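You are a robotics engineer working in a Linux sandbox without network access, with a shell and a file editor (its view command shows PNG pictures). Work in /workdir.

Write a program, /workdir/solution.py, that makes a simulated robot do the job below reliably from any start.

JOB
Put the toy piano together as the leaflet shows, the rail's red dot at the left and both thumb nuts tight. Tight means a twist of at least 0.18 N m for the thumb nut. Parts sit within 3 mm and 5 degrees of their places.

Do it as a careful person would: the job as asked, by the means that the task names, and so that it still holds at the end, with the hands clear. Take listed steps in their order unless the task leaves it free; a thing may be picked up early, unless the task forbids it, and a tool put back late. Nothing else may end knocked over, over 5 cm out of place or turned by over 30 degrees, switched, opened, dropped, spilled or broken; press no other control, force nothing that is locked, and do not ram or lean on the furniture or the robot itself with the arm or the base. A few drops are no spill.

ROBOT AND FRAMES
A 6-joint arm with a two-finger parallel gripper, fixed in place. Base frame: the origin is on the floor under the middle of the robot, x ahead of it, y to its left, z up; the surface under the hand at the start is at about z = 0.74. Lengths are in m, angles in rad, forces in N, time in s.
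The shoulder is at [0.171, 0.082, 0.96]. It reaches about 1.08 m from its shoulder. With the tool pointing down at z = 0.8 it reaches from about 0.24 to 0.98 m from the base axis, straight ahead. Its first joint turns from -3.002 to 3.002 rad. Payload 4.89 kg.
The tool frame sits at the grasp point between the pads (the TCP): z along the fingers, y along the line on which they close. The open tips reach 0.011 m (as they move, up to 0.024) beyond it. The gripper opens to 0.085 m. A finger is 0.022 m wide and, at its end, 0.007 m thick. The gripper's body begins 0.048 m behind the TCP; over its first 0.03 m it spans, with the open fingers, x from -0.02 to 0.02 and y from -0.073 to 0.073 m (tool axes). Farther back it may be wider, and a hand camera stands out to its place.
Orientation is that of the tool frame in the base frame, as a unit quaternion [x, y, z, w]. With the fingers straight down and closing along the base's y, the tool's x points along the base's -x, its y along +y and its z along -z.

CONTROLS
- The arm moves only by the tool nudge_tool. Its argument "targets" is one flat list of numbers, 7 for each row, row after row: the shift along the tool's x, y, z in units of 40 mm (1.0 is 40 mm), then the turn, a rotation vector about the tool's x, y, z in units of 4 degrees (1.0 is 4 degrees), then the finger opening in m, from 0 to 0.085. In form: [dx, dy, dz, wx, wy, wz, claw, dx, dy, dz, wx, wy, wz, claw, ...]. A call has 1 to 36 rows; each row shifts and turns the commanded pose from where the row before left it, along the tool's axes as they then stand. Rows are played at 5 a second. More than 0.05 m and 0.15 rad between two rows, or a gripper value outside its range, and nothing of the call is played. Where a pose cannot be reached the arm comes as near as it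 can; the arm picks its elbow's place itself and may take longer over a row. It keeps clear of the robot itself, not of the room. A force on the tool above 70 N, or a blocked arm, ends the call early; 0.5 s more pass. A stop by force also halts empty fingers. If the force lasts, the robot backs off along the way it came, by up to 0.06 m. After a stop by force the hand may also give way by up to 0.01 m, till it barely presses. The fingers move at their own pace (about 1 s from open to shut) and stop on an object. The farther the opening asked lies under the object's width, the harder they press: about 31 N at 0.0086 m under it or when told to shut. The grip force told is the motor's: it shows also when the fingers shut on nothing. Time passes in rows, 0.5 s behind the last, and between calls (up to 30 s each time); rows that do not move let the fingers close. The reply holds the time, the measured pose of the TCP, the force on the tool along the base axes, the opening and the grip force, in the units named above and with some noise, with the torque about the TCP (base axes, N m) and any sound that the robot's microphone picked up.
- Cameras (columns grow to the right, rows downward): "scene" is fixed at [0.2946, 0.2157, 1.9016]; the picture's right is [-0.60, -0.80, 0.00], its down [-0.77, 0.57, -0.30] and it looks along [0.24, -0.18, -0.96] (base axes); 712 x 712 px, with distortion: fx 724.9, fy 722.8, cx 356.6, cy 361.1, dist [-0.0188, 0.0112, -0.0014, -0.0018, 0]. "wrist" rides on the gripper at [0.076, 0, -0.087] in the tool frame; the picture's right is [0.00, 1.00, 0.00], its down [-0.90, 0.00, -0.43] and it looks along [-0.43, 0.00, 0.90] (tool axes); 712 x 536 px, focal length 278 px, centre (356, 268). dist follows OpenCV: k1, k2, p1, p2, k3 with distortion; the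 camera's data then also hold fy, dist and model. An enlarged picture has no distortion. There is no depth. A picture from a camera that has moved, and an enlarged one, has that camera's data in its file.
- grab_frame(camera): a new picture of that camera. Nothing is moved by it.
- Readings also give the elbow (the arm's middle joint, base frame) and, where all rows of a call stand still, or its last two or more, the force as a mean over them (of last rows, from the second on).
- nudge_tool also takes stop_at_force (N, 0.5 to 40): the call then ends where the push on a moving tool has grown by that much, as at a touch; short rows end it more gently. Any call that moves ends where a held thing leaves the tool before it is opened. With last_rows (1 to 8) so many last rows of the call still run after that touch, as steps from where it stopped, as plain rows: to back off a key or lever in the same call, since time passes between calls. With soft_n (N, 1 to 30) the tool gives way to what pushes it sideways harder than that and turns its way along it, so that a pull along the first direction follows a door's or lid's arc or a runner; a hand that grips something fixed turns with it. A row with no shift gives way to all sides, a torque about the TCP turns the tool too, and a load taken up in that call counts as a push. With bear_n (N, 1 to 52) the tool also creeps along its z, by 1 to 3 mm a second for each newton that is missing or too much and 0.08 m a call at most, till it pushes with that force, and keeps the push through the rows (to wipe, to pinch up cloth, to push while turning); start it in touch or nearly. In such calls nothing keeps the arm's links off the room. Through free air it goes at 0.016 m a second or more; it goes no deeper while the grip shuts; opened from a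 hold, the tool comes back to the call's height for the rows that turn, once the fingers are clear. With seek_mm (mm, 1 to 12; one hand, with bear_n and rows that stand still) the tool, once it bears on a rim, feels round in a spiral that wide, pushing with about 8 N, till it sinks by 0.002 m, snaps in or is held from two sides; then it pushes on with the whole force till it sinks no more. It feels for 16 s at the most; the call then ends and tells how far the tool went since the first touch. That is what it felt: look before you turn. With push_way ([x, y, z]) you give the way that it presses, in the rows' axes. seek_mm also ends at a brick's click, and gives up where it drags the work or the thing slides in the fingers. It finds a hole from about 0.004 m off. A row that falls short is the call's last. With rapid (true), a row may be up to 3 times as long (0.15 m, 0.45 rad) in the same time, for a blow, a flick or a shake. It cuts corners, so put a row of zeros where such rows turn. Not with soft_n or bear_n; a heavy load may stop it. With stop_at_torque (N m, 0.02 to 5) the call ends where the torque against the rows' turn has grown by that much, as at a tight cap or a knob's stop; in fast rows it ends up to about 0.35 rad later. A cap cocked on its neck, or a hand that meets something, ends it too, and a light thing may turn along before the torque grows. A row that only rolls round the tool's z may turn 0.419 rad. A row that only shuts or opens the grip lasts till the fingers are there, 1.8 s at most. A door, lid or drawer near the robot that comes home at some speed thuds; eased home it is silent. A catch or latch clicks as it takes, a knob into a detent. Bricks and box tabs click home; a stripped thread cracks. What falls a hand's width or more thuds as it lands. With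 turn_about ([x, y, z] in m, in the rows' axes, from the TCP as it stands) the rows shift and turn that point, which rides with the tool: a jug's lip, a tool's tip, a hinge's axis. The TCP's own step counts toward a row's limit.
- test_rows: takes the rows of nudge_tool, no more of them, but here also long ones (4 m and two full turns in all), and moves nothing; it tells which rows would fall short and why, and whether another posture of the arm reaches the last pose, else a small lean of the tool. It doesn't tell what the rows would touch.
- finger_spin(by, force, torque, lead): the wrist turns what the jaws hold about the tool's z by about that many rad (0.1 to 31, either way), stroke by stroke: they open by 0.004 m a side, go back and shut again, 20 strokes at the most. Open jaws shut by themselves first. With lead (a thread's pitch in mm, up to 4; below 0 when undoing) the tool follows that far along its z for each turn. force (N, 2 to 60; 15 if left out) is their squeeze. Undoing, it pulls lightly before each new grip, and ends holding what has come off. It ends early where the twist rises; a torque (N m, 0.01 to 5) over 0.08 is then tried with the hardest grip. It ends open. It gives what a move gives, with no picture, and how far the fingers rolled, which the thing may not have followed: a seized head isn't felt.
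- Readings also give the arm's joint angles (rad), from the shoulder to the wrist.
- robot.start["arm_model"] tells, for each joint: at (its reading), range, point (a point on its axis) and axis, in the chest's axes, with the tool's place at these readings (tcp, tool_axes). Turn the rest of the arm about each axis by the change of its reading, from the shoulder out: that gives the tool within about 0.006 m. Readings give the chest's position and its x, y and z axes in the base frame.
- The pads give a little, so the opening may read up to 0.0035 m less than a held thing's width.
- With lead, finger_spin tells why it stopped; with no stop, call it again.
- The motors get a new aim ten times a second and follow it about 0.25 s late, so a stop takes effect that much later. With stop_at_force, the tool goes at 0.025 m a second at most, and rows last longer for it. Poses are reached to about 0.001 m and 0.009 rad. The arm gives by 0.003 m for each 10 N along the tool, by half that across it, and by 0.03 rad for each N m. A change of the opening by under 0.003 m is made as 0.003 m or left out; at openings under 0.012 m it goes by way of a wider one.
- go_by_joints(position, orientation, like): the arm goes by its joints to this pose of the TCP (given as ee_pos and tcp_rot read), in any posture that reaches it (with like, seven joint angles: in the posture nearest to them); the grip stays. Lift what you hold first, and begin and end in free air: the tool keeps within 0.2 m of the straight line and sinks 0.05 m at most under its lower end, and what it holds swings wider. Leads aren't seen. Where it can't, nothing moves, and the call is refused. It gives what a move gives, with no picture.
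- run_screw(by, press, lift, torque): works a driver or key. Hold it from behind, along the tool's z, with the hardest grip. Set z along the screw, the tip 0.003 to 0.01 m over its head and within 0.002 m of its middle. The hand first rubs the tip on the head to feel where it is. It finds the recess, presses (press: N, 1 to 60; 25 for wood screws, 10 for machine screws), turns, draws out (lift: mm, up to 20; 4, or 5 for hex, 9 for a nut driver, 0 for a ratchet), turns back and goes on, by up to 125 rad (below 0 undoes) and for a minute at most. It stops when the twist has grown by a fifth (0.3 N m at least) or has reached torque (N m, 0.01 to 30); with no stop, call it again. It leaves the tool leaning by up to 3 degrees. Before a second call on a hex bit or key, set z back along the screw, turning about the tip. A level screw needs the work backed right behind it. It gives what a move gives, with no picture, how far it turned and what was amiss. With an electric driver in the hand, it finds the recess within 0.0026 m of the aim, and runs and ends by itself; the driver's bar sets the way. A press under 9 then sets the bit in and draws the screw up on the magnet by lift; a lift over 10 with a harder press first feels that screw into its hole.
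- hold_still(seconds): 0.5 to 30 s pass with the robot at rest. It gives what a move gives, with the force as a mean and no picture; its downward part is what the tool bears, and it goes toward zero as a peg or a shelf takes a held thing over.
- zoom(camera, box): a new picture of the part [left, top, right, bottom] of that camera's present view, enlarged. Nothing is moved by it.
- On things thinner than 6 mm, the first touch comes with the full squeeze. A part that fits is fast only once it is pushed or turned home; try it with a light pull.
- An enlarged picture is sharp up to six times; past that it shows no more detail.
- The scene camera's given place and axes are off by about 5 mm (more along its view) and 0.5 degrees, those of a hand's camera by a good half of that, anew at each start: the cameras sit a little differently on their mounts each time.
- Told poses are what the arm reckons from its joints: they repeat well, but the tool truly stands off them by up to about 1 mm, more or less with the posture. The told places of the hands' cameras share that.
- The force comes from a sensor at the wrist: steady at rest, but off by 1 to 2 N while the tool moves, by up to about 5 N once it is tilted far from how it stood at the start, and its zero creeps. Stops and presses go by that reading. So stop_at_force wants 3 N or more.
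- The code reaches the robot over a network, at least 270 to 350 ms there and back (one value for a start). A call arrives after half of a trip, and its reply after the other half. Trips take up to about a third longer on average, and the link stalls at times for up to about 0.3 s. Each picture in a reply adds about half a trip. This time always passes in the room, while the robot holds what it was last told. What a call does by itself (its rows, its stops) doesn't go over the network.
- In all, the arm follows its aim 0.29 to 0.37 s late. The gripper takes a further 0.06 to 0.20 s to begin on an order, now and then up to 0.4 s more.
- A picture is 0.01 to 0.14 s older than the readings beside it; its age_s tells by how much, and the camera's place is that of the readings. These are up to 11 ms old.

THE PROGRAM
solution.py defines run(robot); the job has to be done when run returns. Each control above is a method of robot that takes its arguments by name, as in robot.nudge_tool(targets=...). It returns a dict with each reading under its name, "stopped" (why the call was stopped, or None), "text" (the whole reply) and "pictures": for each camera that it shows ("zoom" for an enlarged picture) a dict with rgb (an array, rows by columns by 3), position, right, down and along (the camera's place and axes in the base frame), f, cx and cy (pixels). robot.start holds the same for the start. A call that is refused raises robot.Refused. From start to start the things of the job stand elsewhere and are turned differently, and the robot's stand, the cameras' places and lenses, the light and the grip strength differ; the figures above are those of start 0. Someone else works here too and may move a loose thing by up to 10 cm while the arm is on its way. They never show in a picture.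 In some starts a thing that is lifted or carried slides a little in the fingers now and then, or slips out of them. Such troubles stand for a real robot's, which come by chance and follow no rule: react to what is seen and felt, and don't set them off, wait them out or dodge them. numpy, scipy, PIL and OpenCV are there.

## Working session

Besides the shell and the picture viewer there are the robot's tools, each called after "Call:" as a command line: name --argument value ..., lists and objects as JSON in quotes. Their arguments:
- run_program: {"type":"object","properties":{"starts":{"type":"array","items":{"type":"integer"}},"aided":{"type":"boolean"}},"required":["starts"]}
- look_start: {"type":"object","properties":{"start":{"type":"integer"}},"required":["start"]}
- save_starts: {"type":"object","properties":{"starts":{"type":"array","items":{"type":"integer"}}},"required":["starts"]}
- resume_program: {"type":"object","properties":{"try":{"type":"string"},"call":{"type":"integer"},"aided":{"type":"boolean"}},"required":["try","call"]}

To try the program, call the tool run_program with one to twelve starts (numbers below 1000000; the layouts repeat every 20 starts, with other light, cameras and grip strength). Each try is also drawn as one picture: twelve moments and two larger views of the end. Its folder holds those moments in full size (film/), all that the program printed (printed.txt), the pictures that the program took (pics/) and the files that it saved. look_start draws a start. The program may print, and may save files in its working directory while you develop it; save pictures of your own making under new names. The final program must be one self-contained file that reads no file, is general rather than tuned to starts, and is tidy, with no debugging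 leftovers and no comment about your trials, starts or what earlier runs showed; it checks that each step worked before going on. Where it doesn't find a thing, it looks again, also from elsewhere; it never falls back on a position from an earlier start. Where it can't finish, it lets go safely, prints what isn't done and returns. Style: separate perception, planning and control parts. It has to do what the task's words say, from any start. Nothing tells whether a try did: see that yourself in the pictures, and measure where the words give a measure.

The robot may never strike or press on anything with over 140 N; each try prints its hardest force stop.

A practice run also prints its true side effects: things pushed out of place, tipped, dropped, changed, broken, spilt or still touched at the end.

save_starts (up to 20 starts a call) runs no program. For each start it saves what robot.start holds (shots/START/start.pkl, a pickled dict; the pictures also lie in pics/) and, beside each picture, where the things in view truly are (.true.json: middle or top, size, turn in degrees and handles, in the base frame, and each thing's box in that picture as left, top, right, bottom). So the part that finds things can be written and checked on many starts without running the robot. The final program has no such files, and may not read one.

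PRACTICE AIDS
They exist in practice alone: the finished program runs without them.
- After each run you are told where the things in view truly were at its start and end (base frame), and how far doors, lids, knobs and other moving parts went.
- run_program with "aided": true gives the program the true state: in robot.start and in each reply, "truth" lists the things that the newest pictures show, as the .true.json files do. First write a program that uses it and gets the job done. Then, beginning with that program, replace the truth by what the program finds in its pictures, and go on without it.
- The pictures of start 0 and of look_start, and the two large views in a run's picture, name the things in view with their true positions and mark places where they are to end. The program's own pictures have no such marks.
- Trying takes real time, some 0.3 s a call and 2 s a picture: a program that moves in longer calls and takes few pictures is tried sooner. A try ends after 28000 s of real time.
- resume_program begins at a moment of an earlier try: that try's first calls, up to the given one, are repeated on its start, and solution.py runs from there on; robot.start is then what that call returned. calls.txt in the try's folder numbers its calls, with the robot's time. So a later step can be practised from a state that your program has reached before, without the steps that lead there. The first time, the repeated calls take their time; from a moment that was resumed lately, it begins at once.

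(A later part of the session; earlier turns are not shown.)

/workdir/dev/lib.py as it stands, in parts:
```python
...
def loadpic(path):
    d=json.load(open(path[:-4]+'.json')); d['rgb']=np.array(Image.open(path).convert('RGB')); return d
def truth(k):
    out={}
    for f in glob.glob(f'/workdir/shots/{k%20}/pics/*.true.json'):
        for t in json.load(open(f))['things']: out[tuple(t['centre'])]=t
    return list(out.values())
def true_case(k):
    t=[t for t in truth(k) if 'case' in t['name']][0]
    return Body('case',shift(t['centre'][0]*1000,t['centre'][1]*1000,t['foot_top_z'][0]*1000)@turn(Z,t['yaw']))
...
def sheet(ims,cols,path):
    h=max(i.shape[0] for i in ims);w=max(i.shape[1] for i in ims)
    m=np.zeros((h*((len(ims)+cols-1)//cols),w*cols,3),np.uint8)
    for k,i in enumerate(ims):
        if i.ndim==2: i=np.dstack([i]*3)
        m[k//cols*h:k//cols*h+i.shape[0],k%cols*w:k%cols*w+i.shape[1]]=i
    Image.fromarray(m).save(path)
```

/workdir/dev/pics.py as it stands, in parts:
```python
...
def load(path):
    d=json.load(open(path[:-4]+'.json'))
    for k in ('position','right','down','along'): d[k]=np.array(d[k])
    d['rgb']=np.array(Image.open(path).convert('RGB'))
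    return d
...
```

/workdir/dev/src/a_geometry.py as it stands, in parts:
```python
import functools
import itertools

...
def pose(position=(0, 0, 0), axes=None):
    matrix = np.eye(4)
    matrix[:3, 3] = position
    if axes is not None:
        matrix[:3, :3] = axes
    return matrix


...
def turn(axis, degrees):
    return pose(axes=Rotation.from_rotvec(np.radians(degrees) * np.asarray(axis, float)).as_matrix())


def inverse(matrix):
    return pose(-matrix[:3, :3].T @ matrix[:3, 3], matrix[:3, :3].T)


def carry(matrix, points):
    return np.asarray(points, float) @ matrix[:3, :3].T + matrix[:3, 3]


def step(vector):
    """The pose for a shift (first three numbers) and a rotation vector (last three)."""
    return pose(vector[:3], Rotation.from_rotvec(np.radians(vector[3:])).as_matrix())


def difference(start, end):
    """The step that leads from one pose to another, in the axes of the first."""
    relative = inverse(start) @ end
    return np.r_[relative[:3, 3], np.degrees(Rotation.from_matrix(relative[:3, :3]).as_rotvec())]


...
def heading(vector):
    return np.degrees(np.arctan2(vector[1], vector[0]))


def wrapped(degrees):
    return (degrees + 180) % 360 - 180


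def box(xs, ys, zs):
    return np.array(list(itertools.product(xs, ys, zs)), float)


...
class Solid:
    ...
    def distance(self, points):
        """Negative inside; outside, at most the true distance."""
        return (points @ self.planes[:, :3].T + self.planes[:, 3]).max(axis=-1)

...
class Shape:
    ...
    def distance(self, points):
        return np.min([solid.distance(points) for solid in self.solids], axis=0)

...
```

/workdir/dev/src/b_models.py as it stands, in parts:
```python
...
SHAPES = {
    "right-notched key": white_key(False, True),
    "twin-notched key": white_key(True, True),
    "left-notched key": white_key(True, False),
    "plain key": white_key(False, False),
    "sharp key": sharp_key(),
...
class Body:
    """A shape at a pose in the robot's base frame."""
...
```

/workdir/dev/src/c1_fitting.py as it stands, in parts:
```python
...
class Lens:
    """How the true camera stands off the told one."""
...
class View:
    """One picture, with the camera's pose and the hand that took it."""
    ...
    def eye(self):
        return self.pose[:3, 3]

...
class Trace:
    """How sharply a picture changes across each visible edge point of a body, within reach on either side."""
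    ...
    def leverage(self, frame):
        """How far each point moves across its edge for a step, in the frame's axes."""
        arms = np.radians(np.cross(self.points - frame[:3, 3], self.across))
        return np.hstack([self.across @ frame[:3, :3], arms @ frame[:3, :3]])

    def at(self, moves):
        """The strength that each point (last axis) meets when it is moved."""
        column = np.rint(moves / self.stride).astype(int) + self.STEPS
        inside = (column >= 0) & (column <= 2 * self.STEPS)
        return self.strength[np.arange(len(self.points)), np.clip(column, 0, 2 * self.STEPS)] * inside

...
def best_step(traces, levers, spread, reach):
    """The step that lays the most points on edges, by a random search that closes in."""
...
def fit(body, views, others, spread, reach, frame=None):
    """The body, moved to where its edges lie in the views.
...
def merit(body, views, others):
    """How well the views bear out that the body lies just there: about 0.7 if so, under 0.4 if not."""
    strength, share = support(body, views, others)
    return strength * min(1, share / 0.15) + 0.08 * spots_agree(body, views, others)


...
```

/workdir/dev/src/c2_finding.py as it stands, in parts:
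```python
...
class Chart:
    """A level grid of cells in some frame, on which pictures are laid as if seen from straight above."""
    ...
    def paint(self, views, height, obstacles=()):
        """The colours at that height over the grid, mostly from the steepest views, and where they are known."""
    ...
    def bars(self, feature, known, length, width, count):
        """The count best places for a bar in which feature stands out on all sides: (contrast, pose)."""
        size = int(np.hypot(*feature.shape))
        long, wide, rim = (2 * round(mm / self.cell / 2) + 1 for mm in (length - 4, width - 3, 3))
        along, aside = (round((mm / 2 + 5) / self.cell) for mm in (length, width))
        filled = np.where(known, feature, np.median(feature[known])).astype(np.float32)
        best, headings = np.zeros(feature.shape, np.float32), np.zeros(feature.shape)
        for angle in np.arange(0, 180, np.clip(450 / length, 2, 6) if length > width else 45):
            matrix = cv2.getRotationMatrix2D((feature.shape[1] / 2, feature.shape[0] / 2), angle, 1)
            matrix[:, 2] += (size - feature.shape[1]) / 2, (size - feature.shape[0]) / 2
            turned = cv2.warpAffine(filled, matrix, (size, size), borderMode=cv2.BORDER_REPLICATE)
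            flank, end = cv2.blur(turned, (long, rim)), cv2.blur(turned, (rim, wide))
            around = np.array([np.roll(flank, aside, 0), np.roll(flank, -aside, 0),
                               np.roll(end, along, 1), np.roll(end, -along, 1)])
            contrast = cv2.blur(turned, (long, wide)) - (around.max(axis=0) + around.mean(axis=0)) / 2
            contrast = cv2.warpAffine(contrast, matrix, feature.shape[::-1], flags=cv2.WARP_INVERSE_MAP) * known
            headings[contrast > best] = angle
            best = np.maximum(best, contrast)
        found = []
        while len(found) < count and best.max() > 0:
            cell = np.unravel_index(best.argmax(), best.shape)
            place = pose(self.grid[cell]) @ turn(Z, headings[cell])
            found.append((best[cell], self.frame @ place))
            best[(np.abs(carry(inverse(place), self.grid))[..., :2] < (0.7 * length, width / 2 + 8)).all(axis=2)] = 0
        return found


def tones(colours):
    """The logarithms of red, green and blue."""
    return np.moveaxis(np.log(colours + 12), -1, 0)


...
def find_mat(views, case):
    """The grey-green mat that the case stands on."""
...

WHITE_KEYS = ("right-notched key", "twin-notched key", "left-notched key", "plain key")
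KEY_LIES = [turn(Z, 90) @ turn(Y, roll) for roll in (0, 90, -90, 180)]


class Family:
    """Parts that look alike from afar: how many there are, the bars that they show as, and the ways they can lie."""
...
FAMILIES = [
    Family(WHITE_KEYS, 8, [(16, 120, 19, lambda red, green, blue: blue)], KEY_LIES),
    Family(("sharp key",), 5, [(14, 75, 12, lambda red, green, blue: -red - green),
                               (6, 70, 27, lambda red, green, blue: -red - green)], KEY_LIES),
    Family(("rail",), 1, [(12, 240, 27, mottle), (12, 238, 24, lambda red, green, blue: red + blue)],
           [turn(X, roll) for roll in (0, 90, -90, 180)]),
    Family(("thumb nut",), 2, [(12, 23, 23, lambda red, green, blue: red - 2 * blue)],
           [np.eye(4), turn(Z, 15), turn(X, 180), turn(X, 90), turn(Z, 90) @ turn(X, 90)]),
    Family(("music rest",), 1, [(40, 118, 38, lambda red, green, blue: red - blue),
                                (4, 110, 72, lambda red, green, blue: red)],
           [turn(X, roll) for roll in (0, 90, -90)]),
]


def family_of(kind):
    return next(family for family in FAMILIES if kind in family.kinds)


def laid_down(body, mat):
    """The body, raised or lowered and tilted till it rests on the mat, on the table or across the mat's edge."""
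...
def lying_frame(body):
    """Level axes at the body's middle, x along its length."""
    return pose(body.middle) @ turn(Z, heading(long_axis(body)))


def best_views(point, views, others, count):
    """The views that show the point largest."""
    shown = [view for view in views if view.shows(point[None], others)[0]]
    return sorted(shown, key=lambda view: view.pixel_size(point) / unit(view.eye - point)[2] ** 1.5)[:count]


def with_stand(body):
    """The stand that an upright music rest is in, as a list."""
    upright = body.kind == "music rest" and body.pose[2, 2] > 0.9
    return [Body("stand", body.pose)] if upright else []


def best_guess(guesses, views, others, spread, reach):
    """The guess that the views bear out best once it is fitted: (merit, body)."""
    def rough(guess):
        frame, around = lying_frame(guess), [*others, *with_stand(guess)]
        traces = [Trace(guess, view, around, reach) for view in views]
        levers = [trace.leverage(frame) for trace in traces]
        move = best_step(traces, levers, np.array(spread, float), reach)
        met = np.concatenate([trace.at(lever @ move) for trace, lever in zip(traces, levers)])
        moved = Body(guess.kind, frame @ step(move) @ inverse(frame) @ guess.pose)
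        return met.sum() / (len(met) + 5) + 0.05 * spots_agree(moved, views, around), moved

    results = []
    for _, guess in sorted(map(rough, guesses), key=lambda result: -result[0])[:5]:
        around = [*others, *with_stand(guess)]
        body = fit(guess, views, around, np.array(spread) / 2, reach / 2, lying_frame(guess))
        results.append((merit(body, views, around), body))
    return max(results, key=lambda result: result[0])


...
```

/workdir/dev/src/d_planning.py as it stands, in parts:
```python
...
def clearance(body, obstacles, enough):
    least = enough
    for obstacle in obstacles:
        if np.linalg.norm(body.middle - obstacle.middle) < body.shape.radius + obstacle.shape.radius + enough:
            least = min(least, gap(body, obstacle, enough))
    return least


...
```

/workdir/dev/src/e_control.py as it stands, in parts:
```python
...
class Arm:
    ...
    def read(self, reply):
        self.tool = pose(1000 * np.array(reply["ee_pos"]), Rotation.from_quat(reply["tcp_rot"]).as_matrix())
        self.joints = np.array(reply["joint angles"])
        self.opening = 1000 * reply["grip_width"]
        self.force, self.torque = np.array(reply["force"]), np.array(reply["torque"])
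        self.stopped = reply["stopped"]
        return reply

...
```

Call:
run_program --starts '[127]'

```text
start 127: the program ran to its end; ended at 62 s after 36 calls; force stops 0; side effects: none; picture: runs/008_start127/film.png
truly, at the start (base frame, m): toy piano case middle [0.604, -0.49, 0.819], turned -135.0 degrees; right-notched piano key middle [0.369, -0.543, 0.757], turned 51.0 degrees; twin-notched piano key middle [0.675, -0.327, 0.757], turned -137.0 degrees; left-notched piano key middle [0.787, -0.216, 0.757], turned -133.0 degrees; right-notched piano key middle [0.713, -0.29, 0.757], turned -137.0 degrees; twin-notched piano key middle [0.329, -0.674, 0.757], turned -133.0 degrees; twin-notched piano key middle [0.688, -0.194, 0.755], turned -126.0 degrees; left-notched piano key middle [0.292, -0.796, 0.757], turned 116.0 degrees; plain piano key middle [0.367, -0.636, 0.757], turned -137.0 degrees; sharp piano key middle [0.818, -0.184, 0.763], turned -134.0 degrees; sharp piano key middle [0.786, -0.1, 0.745], turned -56.0 degrees; sharp piano key middle [0.917, -0.182, 0.763], turned 121.0 degrees; sharp piano key middle [0.252, -0.524, 0.754], turned -28.0 degrees; sharp piano key middle [0.216, -0.698, 0.763], turned -15.0 degrees; key rail middle [0.45, -0.749, 0.756], turned -141.0 degrees; music rest middle [0.809, -0.356, 0.787], turned -135.0 degrees
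truly, at the end (base frame, m): toy piano case middle [0.604, -0.49, 0.819], turned -135.0 degrees; right-notched piano key middle [0.369, -0.543, 0.757], turned 51.0 degrees; twin-notched piano key middle [0.675, -0.327, 0.757], turned -137.0 degrees; left-notched piano key middle [0.787, -0.216, 0.757], turned -133.0 degrees; right-notched piano key middle [0.713, -0.29, 0.757], turned -137.0 degrees; twin-notched piano key middle [0.329, -0.674, 0.757], turned -133.0 degrees; twin-notched piano key middle [0.688, -0.194, 0.755], turned -126.0 degrees; left-notched piano key middle [0.292, -0.796, 0.757], turned 116.0 degrees; plain piano key middle [0.367, -0.636, 0.757], turned -137.0 degrees; sharp piano key middle [0.818, -0.184, 0.763], turned -134.0 degrees; sharp piano key middle [0.786, -0.1, 0.745], turned -56.0 degrees; sharp piano key middle [0.917, -0.182, 0.763], turned 121.0 degrees; sharp piano key middle [0.252, -0.524, 0.754], turned -28.0 degrees; sharp piano key middle [0.216, -0.698, 0.763], turned -15.0 degrees; key rail middle [0.45, -0.749, 0.756], turned -141.0 degrees; music rest middle [0.809, -0.356, 0.787], turned -135.0 degrees
case 1 0.77
fallback 1 cal 0.78 [ 1.4  1.8 -4.5  0.1  0.  -0.3]
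fallback 2 fallback 3 fallback 2 fallback 2 fallback 2 bias [ 0.52  0.2   0.11  0.01  0.06 -0.  ] [0.24 0.24 0.24 0.07 0.04 0.06]
```

Call:
run_program --starts '[128,135,136,109,125,132,102]'

```text
start 128: the program ran to its end; ended at 63 s after 36 calls; force stops 0; side effects: none; picture: runs/009_start128/film.png
truly, at the start (base frame, m): toy piano case middle [0.463, -0.561, 0.819], turned -135.0 degrees; right-notched piano key middle [0.332, -0.466, 0.75], turned 40.0 degrees; twin-notched piano key middle [0.52, -0.406, 0.757], turned -138.0 degrees; left-notched piano key middle [0.643, -0.283, 0.757], turned 36.0 degrees; right-notched piano key middle [0.655, -0.4, 0.757], turned 134.0 degrees; twin-notched piano key middle [0.187, -0.745, 0.757], turned -133.0 degrees; twin-notched piano key middle [0.609, -0.323, 0.757], turned -137.0 degrees; left-notched piano key middle [0.3, -0.628, 0.757], turned 37.0 degrees; plain piano key middle [0.226, -0.707, 0.757], turned -137.0 degrees; sharp piano key middle [0.729, -0.317, 0.763], turned -49.0 degrees; sharp piano key middle [0.704, -0.228, 0.763], turned -136.0 degrees; sharp piano key middle [0.781, -0.2, 0.745], turned 68.0 degrees; sharp piano key middle [0.158, -0.832, 0.763], turned 170.0 degrees; sharp piano key middle [0.068, -0.758, 0.762], turned 28.0 degrees; key rail middle [0.26, -0.866, 0.756], turned -127.0 degrees; music rest middle [0.668, -0.427, 0.787], turned -135.0 degrees
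truly, at the end (base frame, m): toy piano case middle [0.463, -0.561, 0.819], turned -135.0 degrees; right-notched piano key middle [0.332, -0.466, 0.75], turned 40.0 degrees; twin-notched piano key middle [0.187, -0.745, 0.757], turned -133.0 degrees; left-notched piano key middle [0.3, -0.628, 0.757], turned 37.0 degrees; plain piano key middle [0.226, -0.707, 0.757], turned -137.0 degrees; sharp piano key middle [0.729, -0.317, 0.763], turned -49.0 degrees; sharp piano key middle [0.781, -0.2, 0.745], turned 68.0 degrees; sharp piano key middle [0.158, -0.832, 0.763], turned 170.0 degrees; sharp piano key middle [0.068, -0.758, 0.762], turned 28.0 degrees; key rail middle [0.26, -0.866, 0.756], turned -127.0 degrees; thumb nut middle [0.83, -0.305, 0.756], turned 57.0 degrees; piano leaflet middle [0.461, -0.919, 0.873], turned -137.0 degrees
case 1 0.71
cal 0.75 [ 1.5 -1.8  1.7 -0.1  0.1 -0.1]
fallback 2 fallback 2 fallback 2 fallback 3 bias [-0.52  0.14  0.15 -0.05  0.08 -0.05] [0.22 0.36 0.22 0.08 0.05 0.08]

start 135: the program ran to its end; ended at 62 s after 36 calls; force stops 0; side effects: none; picture: runs/009_start135/film.png
truly, at the start (base frame, m): toy piano case middle [0.427, -0.526, 0.819], turned -135.0 degrees; right-notched piano key middle [0.227, -0.635, 0.757], turned -133.0 degrees; twin-notched piano key middle [0.498, -0.363, 0.757], turned -137.0 degrees; left-notched piano key middle [0.576, -0.186, 0.757], turned -117.0 degrees; right-notched piano key middle [0.536, -0.325, 0.757], turned -137.0 degrees; twin-notched piano key middle [0.143, -0.7, 0.757], turned 60.0 degrees; twin-notched piano key middle [0.573, -0.288, 0.757], turned -137.0 degrees; left-notched piano key middle [0.264, -0.597, 0.757], turned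 -133.0 degrees; plain piano key middle [0.19, -0.671, 0.757], turned -137.0 degrees; sharp piano key middle [0.581, -0.066, 0.754], turned -54.0 degrees; sharp piano key middle [0.675, -0.167, 0.763], turned -107.0 degrees; sharp piano key middle [0.755, -0.215, 0.763], turned -52.0 degrees; sharp piano key middle [0.127, -0.779, 0.763], turned -102.0 degrees; sharp piano key middle [0.019, -0.72, 0.745], turned -142.0 degrees; key rail middle [0.25, -0.853, 0.756], turned 39.0 degrees; music rest middle [0.632, -0.391, 0.787], turned -135.0 degrees
truly, at the end (base frame, m): toy piano case middle [0.427, -0.526, 0.819], turned -135.0 degrees; right-notched piano key middle [0.227, -0.635, 0.757], turned -133.0 degrees; twin-notched piano key middle [0.498, -0.363, 0.757], turned -137.0 degrees; left-notched piano key middle [0.576, -0.186, 0.757], turned -117.0 degrees; right-notched piano key middle [0.536, -0.325, 0.757], turned -137.0 degrees; twin-notched piano key middle [0.143, -0.7, 0.757], turned 60.0 degrees; twin-notched piano key middle [0.573, -0.288, 0.757], turned -137.0 degrees; left-notched piano key middle [0.264, -0.597, 0.757], turned -133.0 degrees; plain piano key middle [0.19, -0.671, 0.757], turned -137.0 degrees; sharp piano key middle [0.581, -0.066, 0.754], turned -54.0 degrees; sharp piano key middle [0.675, -0.167, 0.763], turned -107.0 degrees; sharp piano key middle [0.755, -0.215, 0.763], turned -52.0 degrees; sharp piano key middle [0.127, -0.779, 0.763], turned -102.0 degrees; sharp piano key middle [0.019, -0.72, 0.745], turned -142.0 degrees; key rail middle [0.25, -0.853, 0.756], turned 39.0 degrees; music rest middle [0.632, -0.391, 0.787], turned -135.0 degrees
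case 1 0.73
cal 0.72 [-2.3  2.4 -0.4 -0.3 -0.  -0. ]
fallback 1 fallback 2 bias [-0.17  0.73  0.14 -0.03  0.08 -0.09] [0.32 0.24 0.18 0.06 0.04 0.07]

start 136: the program ran to its end; ended at 62 s after 36 calls; force stops 0; side effects: none; picture: runs/009_start136/film.png
truly, at the start (base frame, m): toy piano case middle [0.533, -0.491, 0.819], turned -135.0 degrees; right-notched piano key middle [0.434, -0.367, 0.75], turned 50.0 degrees; twin-notched piano key middle [0.604, -0.327, 0.757], turned -137.0 degrees; left-notched piano key middle [0.716, -0.216, 0.757], turned -133.0 degrees; right-notched piano key middle [0.642, -0.29, 0.757], turned -137.0 degrees; twin-notched piano key middle [0.258, -0.674, 0.757], turned -133.0 degrees; twin-notched piano key middle [0.669, -0.242, 0.757], turned 42.0 degrees; left-notched piano key middle [0.37, -0.562, 0.757], turned -133.0 degrees; plain piano key middle [0.296, -0.636, 0.757], turned -137.0 degrees; sharp piano key middle [0.748, -0.184, 0.763], turned -134.0 degrees; sharp piano key middle [0.79, -0.145, 0.763], turned -170.0 degrees; sharp piano key middle [0.738, -0.074, 0.745], turned -77.0 degrees; sharp piano key middle [0.226, -0.707, 0.763], turned -136.0 degrees; sharp piano key middle [0.149, -0.713, 0.763], turned -73.0 degrees; key rail middle [0.368, -0.721, 0.756], turned -135.0 degrees; music rest middle [0.738, -0.356, 0.787], turned -135.0 degrees
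truly, at the end (base frame, m): toy piano case middle [0.533, -0.491, 0.819], turned -135.0 degrees; right-notched piano key middle [0.434, -0.367, 0.75], turned 50.0 degrees; twin-notched piano key middle [0.604, -0.327, 0.757], turned -137.0 degrees; left-notched piano key middle [0.716, -0.216, 0.757], turned -133.0 degrees; right-notched piano key middle [0.642, -0.29, 0.757], turned -137.0 degrees; twin-notched piano key middle [0.258, -0.674, 0.757], turned -133.0 degrees; twin-notched piano key middle [0.669, -0.242, 0.757], turned 42.0 degrees; left-notched piano key middle [0.37, -0.562, 0.757], turned -133.0 degrees; plain piano key middle [0.296, -0.636, 0.757], turned -137.0 degrees; sharp piano key middle [0.748, -0.184, 0.763], turned -134.0 degrees; sharp piano key middle [0.79, -0.145, 0.763], turned -170.0 degrees; sharp piano key middle [0.738, -0.074, 0.745], turned -77.0 degrees; sharp piano key middle [0.226, -0.707, 0.763], turned -136.0 degrees; key rail middle [0.368, -0.721, 0.756], turned -135.0 degrees; music rest middle [0.738, -0.356, 0.787], turned -135.0 degrees; thumb nut middle [0.806, -0.275, 0.756], turned -133.0 degrees
case 1 0.74
cal 0.74 [-2.9 -0.   4.5 -0.1 -0.2 -0.1]
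fallback 2 fallback 2 bias [-0.21  0.57  0.21  0.03  0.05 -0.1 ] [0.16 0.29 0.33 0.08 0.04 0.05]

start 109: the program ran to its end; ended at 63 s after 36 calls; force stops 0; side effects: none; picture: runs/009_start109/film.png
truly, at the start (base frame, m): toy piano case middle [0.498, -0.526, 0.819], turned -135.0 degrees; right-notched piano key middle [0.298, -0.635, 0.757], turned -133.0 degrees; twin-notched piano key middle [0.569, -0.363, 0.757], turned -137.0 degrees; left-notched piano key middle [0.681, -0.251, 0.757], turned -133.0 degrees; right-notched piano key middle [0.607, -0.325, 0.757], turned -137.0 degrees; twin-notched piano key middle [0.167, -0.826, 0.757], turned -132.0 degrees; twin-notched piano key middle [0.656, -0.295, 0.757], turned -138.0 degrees; left-notched piano key middle [0.301, -0.56, 0.757], turned -145.0 degrees; plain piano key middle [0.261, -0.671, 0.757], turned -137.0 degrees; sharp piano key middle [0.688, -0.207, 0.763], turned -141.0 degrees; sharp piano key middle [0.549, -0.198, 0.754], turned -84.0 degrees; sharp piano key middle [0.768, -0.164, 0.763], turned -134.0 degrees; sharp piano key middle [0.248, -0.735, 0.763], turned 43.0 degrees; sharp piano key middle [0.116, -0.582, 0.754], turned -38.0 degrees; key rail middle [0.333, -0.756, 0.756], turned -135.0 degrees; music rest middle [0.703, -0.391, 0.787], turned -135.0 degrees
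truly, at the end (base frame, m): toy piano case middle [0.498, -0.526, 0.819], turned -135.0 degrees; right-notched piano key middle [0.298, -0.635, 0.757], turned -133.0 degrees; twin-notched piano key middle [0.569, -0.363, 0.757], turned -137.0 degrees; left-notched piano key middle [0.681, -0.251, 0.757], turned -133.0 degrees; right-notched piano key middle [0.607, -0.325, 0.757], turned -137.0 degrees; twin-notched piano key middle [0.167, -0.826, 0.757], turned -132.0 degrees; twin-notched piano key middle [0.656, -0.295, 0.757], turned -138.0 degrees; left-notched piano key middle [0.301, -0.56, 0.757], turned -145.0 degrees; plain piano key middle [0.261, -0.671, 0.757], turned -137.0 degrees; sharp piano key middle [0.688, -0.207, 0.763], turned -141.0 degrees; sharp piano key middle [0.549, -0.198, 0.754], turned -84.0 degrees; sharp piano key middle [0.768, -0.164, 0.763], turned -134.0 degrees; sharp piano key middle [0.248, -0.735, 0.763], turned 43.0 degrees; key rail middle [0.333, -0.756, 0.756], turned -135.0 degrees; music rest middle [0.703, -0.391, 0.787], turned -135.0 degrees; thumb nut middle [0.752, -0.413, 0.756], turned 126.0 degrees
case 1 0.76
cal 0.76 [-0.1 -2.5  2.2  0.   0.1  0.1]
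fallback 1 fallback 2 fallback 1 fallback 2 bias [0.42 0.04 0.06 0.07 0.04 0.12] [0.19 0.31 0.21 0.08 0.06 0.06]

start 125: the program ran to its end; ended at 63 s after 36 calls; force stops 0; side effects: none; picture: runs/009_start125/film.png
truly, at the start (base frame, m): toy piano case middle [0.629, 0.08, 0.819], turned -90.0 degrees; right-notched piano key middle [0.534, -0.144, 0.757], turned -102.0 degrees; twin-notched piano key middle [0.563, 0.245, 0.757], turned -92.0 degrees; left-notched piano key middle [0.537, 0.39, 0.757], turned -90.0 degrees; right-notched piano key middle [0.562, 0.298, 0.757], turned -92.0 degrees; twin-notched piano key middle [0.566, -0.245, 0.757], turned -88.0 degrees; twin-notched piano key middle [0.562, 0.351, 0.757], turned -92.0 degrees; left-notched piano key middle [0.565, -0.086, 0.757], turned -88.0 degrees; plain piano key middle [0.545, -0.368, 0.757], turned 0.0 degrees; sharp piano key middle [0.448, 0.477, 0.754], turned -83.0 degrees; sharp piano key middle [0.616, 0.467, 0.763], turned -1.0 degrees; sharp piano key middle [0.547, 0.498, 0.763], turned -20.0 degrees; sharp piano key middle [0.399, -0.269, 0.754], turned 151.0 degrees; sharp piano key middle [0.601, -0.358, 0.763], turned 157.0 degrees; key rail middle [0.705, -0.233, 0.756], turned -74.0 degrees; music rest middle [0.677, 0.32, 0.787], turned -90.0 degrees
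truly, at the end (base frame, m): toy piano case middle [0.629, 0.08, 0.819], turned -90.0 degrees; right-notched piano key middle [0.534, -0.144, 0.757], turned -102.0 degrees; twin-notched piano key middle [0.563, 0.245, 0.757], turned -92.0 degrees; left-notched piano key middle [0.537, 0.39, 0.757], turned -90.0 degrees; right-notched piano key middle [0.562, 0.298, 0.757], turned -92.0 degrees; twin-notched piano key middle [0.566, -0.245, 0.757], turned -88.0 degrees; twin-notched piano key middle [0.562, 0.351, 0.757], turned -92.0 degrees; left-notched piano key middle [0.565, -0.086, 0.757], turned -88.0 degrees; plain piano key middle [0.545, -0.368, 0.757], turned 0.0 degrees; sharp piano key middle [0.448, 0.477, 0.754], turned -83.0 degrees; sharp piano key middle [0.616, 0.467, 0.763], turned -1.0 degrees; sharp piano key middle [0.547, 0.498, 0.763], turned -20.0 degrees; sharp piano key middle [0.601, -0.358, 0.763], turned 157.0 degrees; key rail middle [0.705, -0.233, 0.756], turned -74.0 degrees; music rest middle [0.677, 0.32, 0.787], turned -90.0 degrees; thumb nut middle [0.712, 0.345, 0.756], turned 169.0 degrees
case 1 0.8
cal 0.79 [ 0.3  1.8 -0.5 -0.2  0.2 -0. ]
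bias [ 0.31 -0.17  0.14 -0.1   0.08  0.01] [0.19 0.28 0.26 0.09 0.07 0.05]

start 132: the program ran to its end; ended at 66 s after 36 calls; force stops 0; side effects: none; picture: runs/009_start132/film.png
truly, at the start (base frame, m): toy piano case middle [0.498, -0.526, 0.819], turned -135.0 degrees; right-notched piano key middle [0.253, -0.746, 0.757], turned 48.0 degrees; twin-notched piano key middle [0.569, -0.363, 0.757], turned -137.0 degrees; left-notched piano key middle [0.681, -0.251, 0.757], turned -133.0 degrees; right-notched piano key middle [0.607, -0.325, 0.757], turned -137.0 degrees; twin-notched piano key middle [0.15, -0.632, 0.754], turned 45.0 degrees; twin-notched piano key middle [0.644, -0.288, 0.757], turned -137.0 degrees; left-notched piano key middle [0.279, -0.555, 0.757], turned -141.0 degrees; plain piano key middle [0.261, -0.671, 0.757], turned -137.0 degrees; sharp piano key middle [0.729, -0.244, 0.763], turned 49.0 degrees; sharp piano key middle [0.649, -0.147, 0.759], turned 59.0 degrees; sharp piano key middle [0.786, -0.181, 0.763], turned -22.0 degrees; sharp piano key middle [0.191, -0.742, 0.763], turned -136.0 degrees; sharp piano key middle [0.038, -0.698, 0.754], turned 148.0 degrees; key rail middle [0.191, -0.859, 0.756], turned -65.0 degrees; music rest middle [0.703, -0.391, 0.787], turned -135.0 degrees
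truly, at the end (base frame, m): toy piano case middle [0.498, -0.526, 0.819], turned -135.0 degrees; right-notched piano key middle [0.253, -0.746, 0.757], turned 48.0 degrees; twin-notched piano key middle [0.569, -0.363, 0.757], turned -137.0 degrees; left-notched piano key middle [0.681, -0.251, 0.757], turned -133.0 degrees; right-notched piano key middle [0.607, -0.325, 0.757], turned -137.0 degrees; twin-notched piano key middle [0.15, -0.632, 0.754], turned 45.0 degrees; twin-notched piano key middle [0.644, -0.288, 0.757], turned -137.0 degrees; left-notched piano key middle [0.279, -0.555, 0.757], turned -141.0 degrees; plain piano key middle [0.261, -0.671, 0.757], turned -137.0 degrees; sharp piano key middle [0.729, -0.244, 0.763], turned 49.0 degrees; sharp piano key middle [0.649, -0.147, 0.759], turned 59.0 degrees; sharp piano key middle [0.786, -0.181, 0.763], turned -22.0 degrees; sharp piano key middle [0.191, -0.742, 0.763], turned -136.0 degrees; sharp piano key middle [0.038, -0.698, 0.754], turned 148.0 degrees; key rail middle [0.191, -0.859, 0.756], turned -65.0 degrees; music rest middle [0.703, -0.391, 0.787], turned -135.0 degrees
case 1 0.78
cal 0.78 [-2.2  0.6 -0.8 -0.   0.1 -0.2]
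fallback 1 fallback 2 fallback 1 fallback 2 bias [ 0.51  0.12 -0.14 -0.05 -0.04  0.04] [0.22 0.25 0.16 0.08 0.07 0.1 ]

start 102: the program ran to its end; ended at 63 s after 36 calls; force stops 0; side effects: none; picture: runs/009_start102/film.png
truly, at the start (base frame, m): toy piano case middle [0.462, -0.491, 0.819], turned -135.0 degrees; right-notched piano key middle [0.262, -0.599, 0.757], turned -133.0 degrees; twin-notched piano key middle [0.534, -0.328, 0.757], turned -137.0 degrees; left-notched piano key middle [0.645, -0.216, 0.757], turned -133.0 degrees; right-notched piano key middle [0.571, -0.29, 0.757], turned -137.0 degrees; twin-notched piano key middle [0.174, -0.713, 0.757], turned -60.0 degrees; twin-notched piano key middle [0.609, -0.253, 0.757], turned -137.0 degrees; left-notched piano key middle [0.299, -0.562, 0.757], turned -133.0 degrees; plain piano key middle [0.225, -0.636, 0.757], turned -137.0 degrees; sharp piano key middle [0.651, -0.148, 0.763], turned 41.0 degrees; sharp piano key middle [0.75, -0.192, 0.763], turned -61.0 degrees; sharp piano key middle [0.548, -0.112, 0.754], turned 175.0 degrees; sharp piano key middle [0.099, -0.571, 0.754], turned 157.0 degrees; sharp piano key middle [0.101, -0.683, 0.763], turned 177.0 degrees; key rail middle [0.297, -0.721, 0.756], turned -135.0 degrees; music rest middle [0.668, -0.356, 0.787], turned -135.0 degrees
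truly, at the end (base frame, m): toy piano case middle [0.462, -0.491, 0.819], turned -135.0 degrees; right-notched piano key middle [0.262, -0.599, 0.757], turned -133.0 degrees; twin-notched piano key middle [0.534, -0.328, 0.757], turned -137.0 degrees; left-notched piano key middle [0.645, -0.216, 0.757], turned -133.0 degrees; right-notched piano key middle [0.571, -0.29, 0.757], turned -137.0 degrees; twin-notched piano key middle [0.174, -0.713, 0.757], turned -60.0 degrees; twin-notched piano key middle [0.609, -0.253, 0.757], turned -137.0 degrees; left-notched piano key middle [0.299, -0.562, 0.757], turned -133.0 degrees; plain piano key middle [0.225, -0.636, 0.757], turned -137.0 degrees; sharp piano key middle [0.651, -0.148, 0.763], turned 41.0 degrees; sharp piano key middle [0.75, -0.192, 0.763], turned -61.0 degrees; sharp piano key middle [0.548, -0.112, 0.754], turned 175.0 degrees; sharp piano key middle [0.101, -0.683, 0.763], turned 177.0 degrees; key rail middle [0.297, -0.721, 0.756], turned -135.0 degrees; music rest middle [0.668, -0.356, 0.787], turned -135.0 degrees; thumb nut middle [0.772, -0.286, 0.756], turned 89.0 degrees
case 1 0.72
cal 0.7 [-1.  -3.7  4.7 -0.3  0.1 -0.3]
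fallback 2 bias [ 0.32  0.22  0.11 -0.02  0.   -0.01] [0.21 0.33 0.28 0.1  0.06 0.06]
```

```bash
cd /workdir; python3 - <<'E'
p='/workdir/dev/src/c2_finding.py'
s=open(p).read()
s=s[:s.index('def best_guess')]+'''def variants(body):
    """Every part of the body's family, each way round, that would fill the same box."""
    flips = [np.eye(4), turn(X, 180), turn(Y, 180), turn(Z, 180)]
    centred = body.pose @ pose(body.shape.middle)
    return [Body(kind, centred @ flip @ pose(-SHAPES[kind].middle))
            for kind in family_of(body.kind).kinds for flip in flips]


def worth(body, views, others):
    """The merit of a loose part: less where it lies oddly, or where it isn't as dark as a sharp key is."""
    value = merit(body, views, [*others, *with_stand(body)]) + 0.04 * (body.pose[2, 2] > 0.9)
    if body.kind == "sharp key":
        inside = carry(body.pose, [[(0, y, 9) for y in range(-55, 10, 5)]])
        shades = [np.median(view.colours(inside)[..., 1]) / np.percentile(view.rgb[..., 1], 75) for view in views]
        value -= 2 * max(0, min(shades) - 0.22)
    return value


def best_guess(guesses, views, others, spread, reach):
    """The guess that the views bear out best once it is fitted: (worth, body)."""
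    def rough(guess):
        frame, around = lying_frame(guess), [*others, *with_stand(guess)]
        traces = [Trace(guess, view, around, reach) for view in views]
        levers = [trace.leverage(frame) for trace in traces]
        move = best_step(traces, levers, spread, reach)
        met = np.concatenate([trace.at(lever @ move) for trace, lever in zip(traces, levers)])
        return met.sum() / (len(met) + 5), Body(guess.kind, frame @ step(move) @ inverse(frame) @ guess.pose)

    def close(guess):
        body = fit(guess, views, [*others, *with_stand(guess)], spread / 2, reach / 2, lying_frame(guess))
        return worth(body, views, others), body

    spread, first = np.array(spread, float), operator.itemgetter(0)
    leaders = sorted(map(rough, guesses), key=first)[-3:]
    best = max((close(guess) for _, guess in leaders), key=first)
    if best[0] < 0.45:
        return best
    rivals = sorted(((worth(rival, views, others), rival) for rival in variants(best[1])), key=first)[-3:]
    return max([best] + [close(rival) for _, rival in rivals], key=first)


def identify(family, place, views, mat, others):
    """What lies at a bar's place, and how: (worth, body)."""
    guesses = [laid_down(Body(kind, place @ turn(Z, angle) @ lie @ pose(-SHAPES[kind].middle)), mat)
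               for kind, lie, angle in itertools.product(family.kinds, family.lies, (0, 180))]
    return best_guess(guesses, views, others, (5, 5, 1, 2, 1.5, 4), 11)


def find_parts(family, count, chart, views, mat, others):
    """Up to count parts of a family within the chart, apart from the other things, the surest first."""
    bars = []
    for height, length, width, feature in family.bars:
        colours, known = chart.paint(views, height, [body for body in others if body.kind == "case"])
        for body in others:
            near = np.linalg.norm(chart.points - body.middle, axis=2) < body.shape.radius + 80
            known[near] &= ~stands_over(body, chart.points[near])
        if known.any():
            bars += enumerate(chart.bars(feature(*tones(colours)), known, length, width, count + 3))
    found = []
    for _, (_, place) in sorted(bars, key=operator.itemgetter(0)):
        sure = [body for value, body in found if value > SURE]
        near = best_views(place[:3, 3] + 10 * Z, views, others, 3)
        if near and len(sure) < count and not any(stands_over(body, place[:3, 3]) for body in sure):
            found.append(identify(family, place, near, mat, others + sure))
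    kept = []
    for value, body in sorted(found, key=operator.itemgetter(0), reverse=True):
        if value > LIKELY and clearance(body, others + kept, 1) > -3:
            body.value = value
            kept.append(body)
    return kept[:count]


def stands_over(body, points):
    return body.distance(points * (1, 1, 0) + body.middle * Z) < 1
'''
s=s.replace('''WHITE_KEYS =''','''SURE, LIKELY = 0.7, 0.5
WHITE_KEYS =''')
s=s.replace('''        for angle in np.arange(0, 180,''','''        for angle in np.arange(0, 180,''')
s=s.replace('(0, 90, -90, 180)]\n\n\nclass','(0, 90, -90)]\n\n\nclass').replace('[turn(X, roll) for roll in (0, 90, -90, 180)]','[np.eye(4), turn(X, 90)]')
s=s.replace('turn(Z, 15), turn(X, 180), ','turn(Z, 15), ').replace('[turn(X, roll) for roll in (0, 90, -90)]','[np.eye(4), turn(X, 90)]')
s=s.replace('(40, 118, 38, lambda','(40, 118, 28, lambda')
open(p,'w').write(s)
E
sed -i 's/^import itertools$/import itertools\nimport operator/' dev/src/a_geometry.py
cat >> dev/lib.py <<'E'
def survey_data(k):
    d=sorted(glob.glob(f'/workdir/runs/00[89]_start{k}'))[-1]
    C,L,_=pickle.load(open(d+'/cal.pkl','rb')); lens=Lens(); lens.offset=L
    return Body('case',C),[View(loadpic(f),85.1,lens) for f in sorted(glob.glob(d+'/pics/*zoom.png'))]
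E
cat > /tmp/t7.py <<'E'
exec(open('/workdir/dev/lib.py').read())
for k in map(int,sys.argv[1:]):
    case,views=survey_data(k); t=time.time()
    mat=find_mat(views,case); print('==',k,mat.shape.low,mat.shape.high)
    ch=Chart(case.pose,(-580,580),(-340,170),1.5); others=[case]; ws=[]
    for fam in FAMILIES:
        found=find_parts(fam,fam.count,ch,views,mat,others)
        if len(found)<fam.count: print('   MISSING',fam.kinds[0])
        ws.append('%.2f'%min([b.value for b in found]+[1]))
        for b in found:
            T=min(truth(k),key=lambda t:np.linalg.norm(np.array(t['centre'])*1000-b.middle)); d=b.middle-np.array(T['centre'])*1000
            ok=np.abs(d).max()<2.5 and T['name'][:5].replace('key r','rail')==b.kind[:5] and abs(wrapped(heading(b.pose[:3,0])-T['yaw']))<3 or b.kind=='thumb nut' and b.pose[2,2]>.99
            if not ok: print('  %.2f %-18s'%(b.value,b.kind),carry(inverse(case.pose),b.middle).round(),'up',b.pose[2,:3].round(2),*((T['name'][:8],d.round(1),round(wrapped(heading(b.pose[:3,0])-T['yaw'])),T['tilt']) if np.linalg.norm(d)<15 else ()))
        others+=found
    print('  ',*ws,round(time.time()-t),'s')
E
cat > /tmp/r7.sh <<'E'
export OMP_NUM_THREADS=1 OPENBLAS_NUM_THREADS=1; (python3 /tmp/t7.py 127 128 135 136 > /tmp/o1 2>&1 &  python3 /tmp/t7.py 109 125 132 102 >/tmp/o2 2>&1; wait); cat /tmp/o1 /tmp/o2 | cut -c1-130
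E
bash /tmp/r7.sh
```

```text
== 127 [-461. -133.   -9.] [461. 107.   0.]
  0.66 sharp key          [-405. -146.   -4.] up [-1.    0.01  0.04] sharp pi [ 0.9 -0.7  0.2] -152 90
   MISSING music rest
   0.90 0.66 0.97 0.82 1.00 29 s
== 128 [-461. -133.   -9.] [461. 109.   0.]
  0.75 left-notched key   [  25. -160.    1.] up [ 1.   -0.08 -0.02] right-no [ 0.7 -0.4  0.1] -169 90
   MISSING sharp key
  0.68 sharp key          [-481.  -29.   -3.] up [ 1.   -0.   -0.01] sharp pi [0.7 0.7 1.1] -32 90
   MISSING rail
   MISSING music rest
   0.75 0.68 1.00 0.79 1.00 33 s
== 135 [-461. -133.   -9.] [461. 107.   0.]
  0.90 right-notched key  [219. -65.  11.] up [-0.  0.  1.] right-no [ 1.8 -0.1  3.8] 0 0
  0.89 right-notched key  [-218.  -66.    9.] up [-0.  0.  1.] right-no [ 1.9 -0.5  2.5] 0 0
  0.84 twin-notched key   [-272.  -66.    9.] up [-0.03 -0.    1.  ] twin-not [2.3 0.8 2.8] 0 0
  0.80 rail               [357. 106.   9.] up [-0.   -0.04  1.  ] key rail [ 1.6 -0.8  2.7] 0 0
  0.61 thumb nut          [-475.   54.    4.] up [ 0.01 -1.    0.04]
   MISSING music rest
   0.84 0.63 0.80 0.61 1.00 31 s
== 136 [-461. -133.   -9.] [461. 109.   0.]
  0.63 left-notched key   [ -17. -158.    2.] up [ 1.   -0.07 -0.02] right-no [ 0.3 -0.5  1.3] -166 90
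  0.81 rail               [304.  45.   8.] up [0.   0.05 1.  ]
   MISSING music rest
   0.63 0.59 0.81 0.81 1.00 30 s
== 109 [-459. -133.   -9.] [639. 239.   0.]
   MISSING music rest
   0.82 0.73 0.94 0.77 1.00 28 s
== 125 [-461. -133.   -9.] [461. 107.   0.]
  0.81 rail               [337.  82.   7.] up [-0.    0.01  1.  ]
   MISSING music rest
   0.94 0.77 0.81 0.67 1.00 28 s
== 132 [-461. -133.   -9.] [461. 109.   0.]
   MISSING thumb nut
   MISSING music rest
   0.85 0.71 0.91 0.81 1.00 27 s
== 102 [-461. -133.   -9.] [459. 107.   0.]
  0.50 thumb nut          [-470.  109.    3.] up [-0.19  0.08  0.98]
   MISSING music rest
   0.87 0.77 0.93 0.50 1.00 28 s
```

```bash
cd /workdir; cat > /tmp/t8.py <<'E'
exec(open('/workdir/dev/lib.py').read())
ims=[]
for k in (128,109,132,135):
    case,views=survey_data(k); print(k,difference(true_case(k).pose,case.pose))
    ch=Chart(case.pose,(-580,580),(-240,170),1.5)
    for fam,i in ((FAMILIES[2],0),(FAMILIES[4],0)):
        h,l,w,f=fam.bars[i]; c,known=ch.paint(views,h,[case]); F=f(*tones(c)); im=c.astype(np.uint8)
        for v,p in ch.bars(F,known,l,w,4):
            q=(carry(inverse(case.pose)@p,[(-l/2,-w/2,0),(l/2,-w/2,0),(l/2,w/2,0),(-l/2,w/2,0)])[:,:2]-[-580,-240])/1.5
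            cv2.polylines(im,[q.astype(np.int32)],True,(255,0,255)); print('%.2f'%v,carry(inverse(case.pose),p[:3,3])[:2],end=' ')
        print(); ims.append(im[::-1])
sheet(ims,2,'/tmp/v/a.png')
E
python3 /tmp/t8.py
```

```text
128 [-0.45  1.12  0.05 -0.03  0.01  0.27]
0.26 [386.   70.5] 0.24 [-571.  -93.] 0.23 [-575.5 -235.5] 0.21 [326.  166.5] 
0.60 [-104.5  -52.5] 0.56 [36.5 33. ] 0.55 [-55.  33.] 0.49 [102.5 -52.5] 
109 [ 0.19 -0.56 -0.26 -0.03  0.   -0.19]
0.36 [254.   43.5] 0.25 [-572.5  -96. ] 0.24 [-580.  -136.5] 0.23 [-577.  -238.5] 
0.64 [33.5 33. ] 0.63 [-53.5  33. ] 0.47 [-101.5  -52.5] 0.47 [102.5 -51. ] 
132 [-0.86  0.39  0.23  0.02  0.02 -0.18]
0.32 [449.  12.] 0.24 [-571.  -96.] 0.23 [-577. -240.] 0.22 [-365.5  100.5] 
0.61 [-104.5  -52.5] 0.60 [-55.  33.] 0.57 [33.5 33. ] 0.49 [104. -51.] 
135 [-1.64  1.94  1.23 -0.01  0.02 -0.08]
0.29 [366.5 100.5] 0.25 [-572.5  -94.5] 0.24 [-577. -240.] 0.23 [-580.  -136.5] 
0.63 [-55.  33.] 0.62 [-101.5  -54. ] 0.58 [35. 33.] 0.52 [104.  -52.5] 
```

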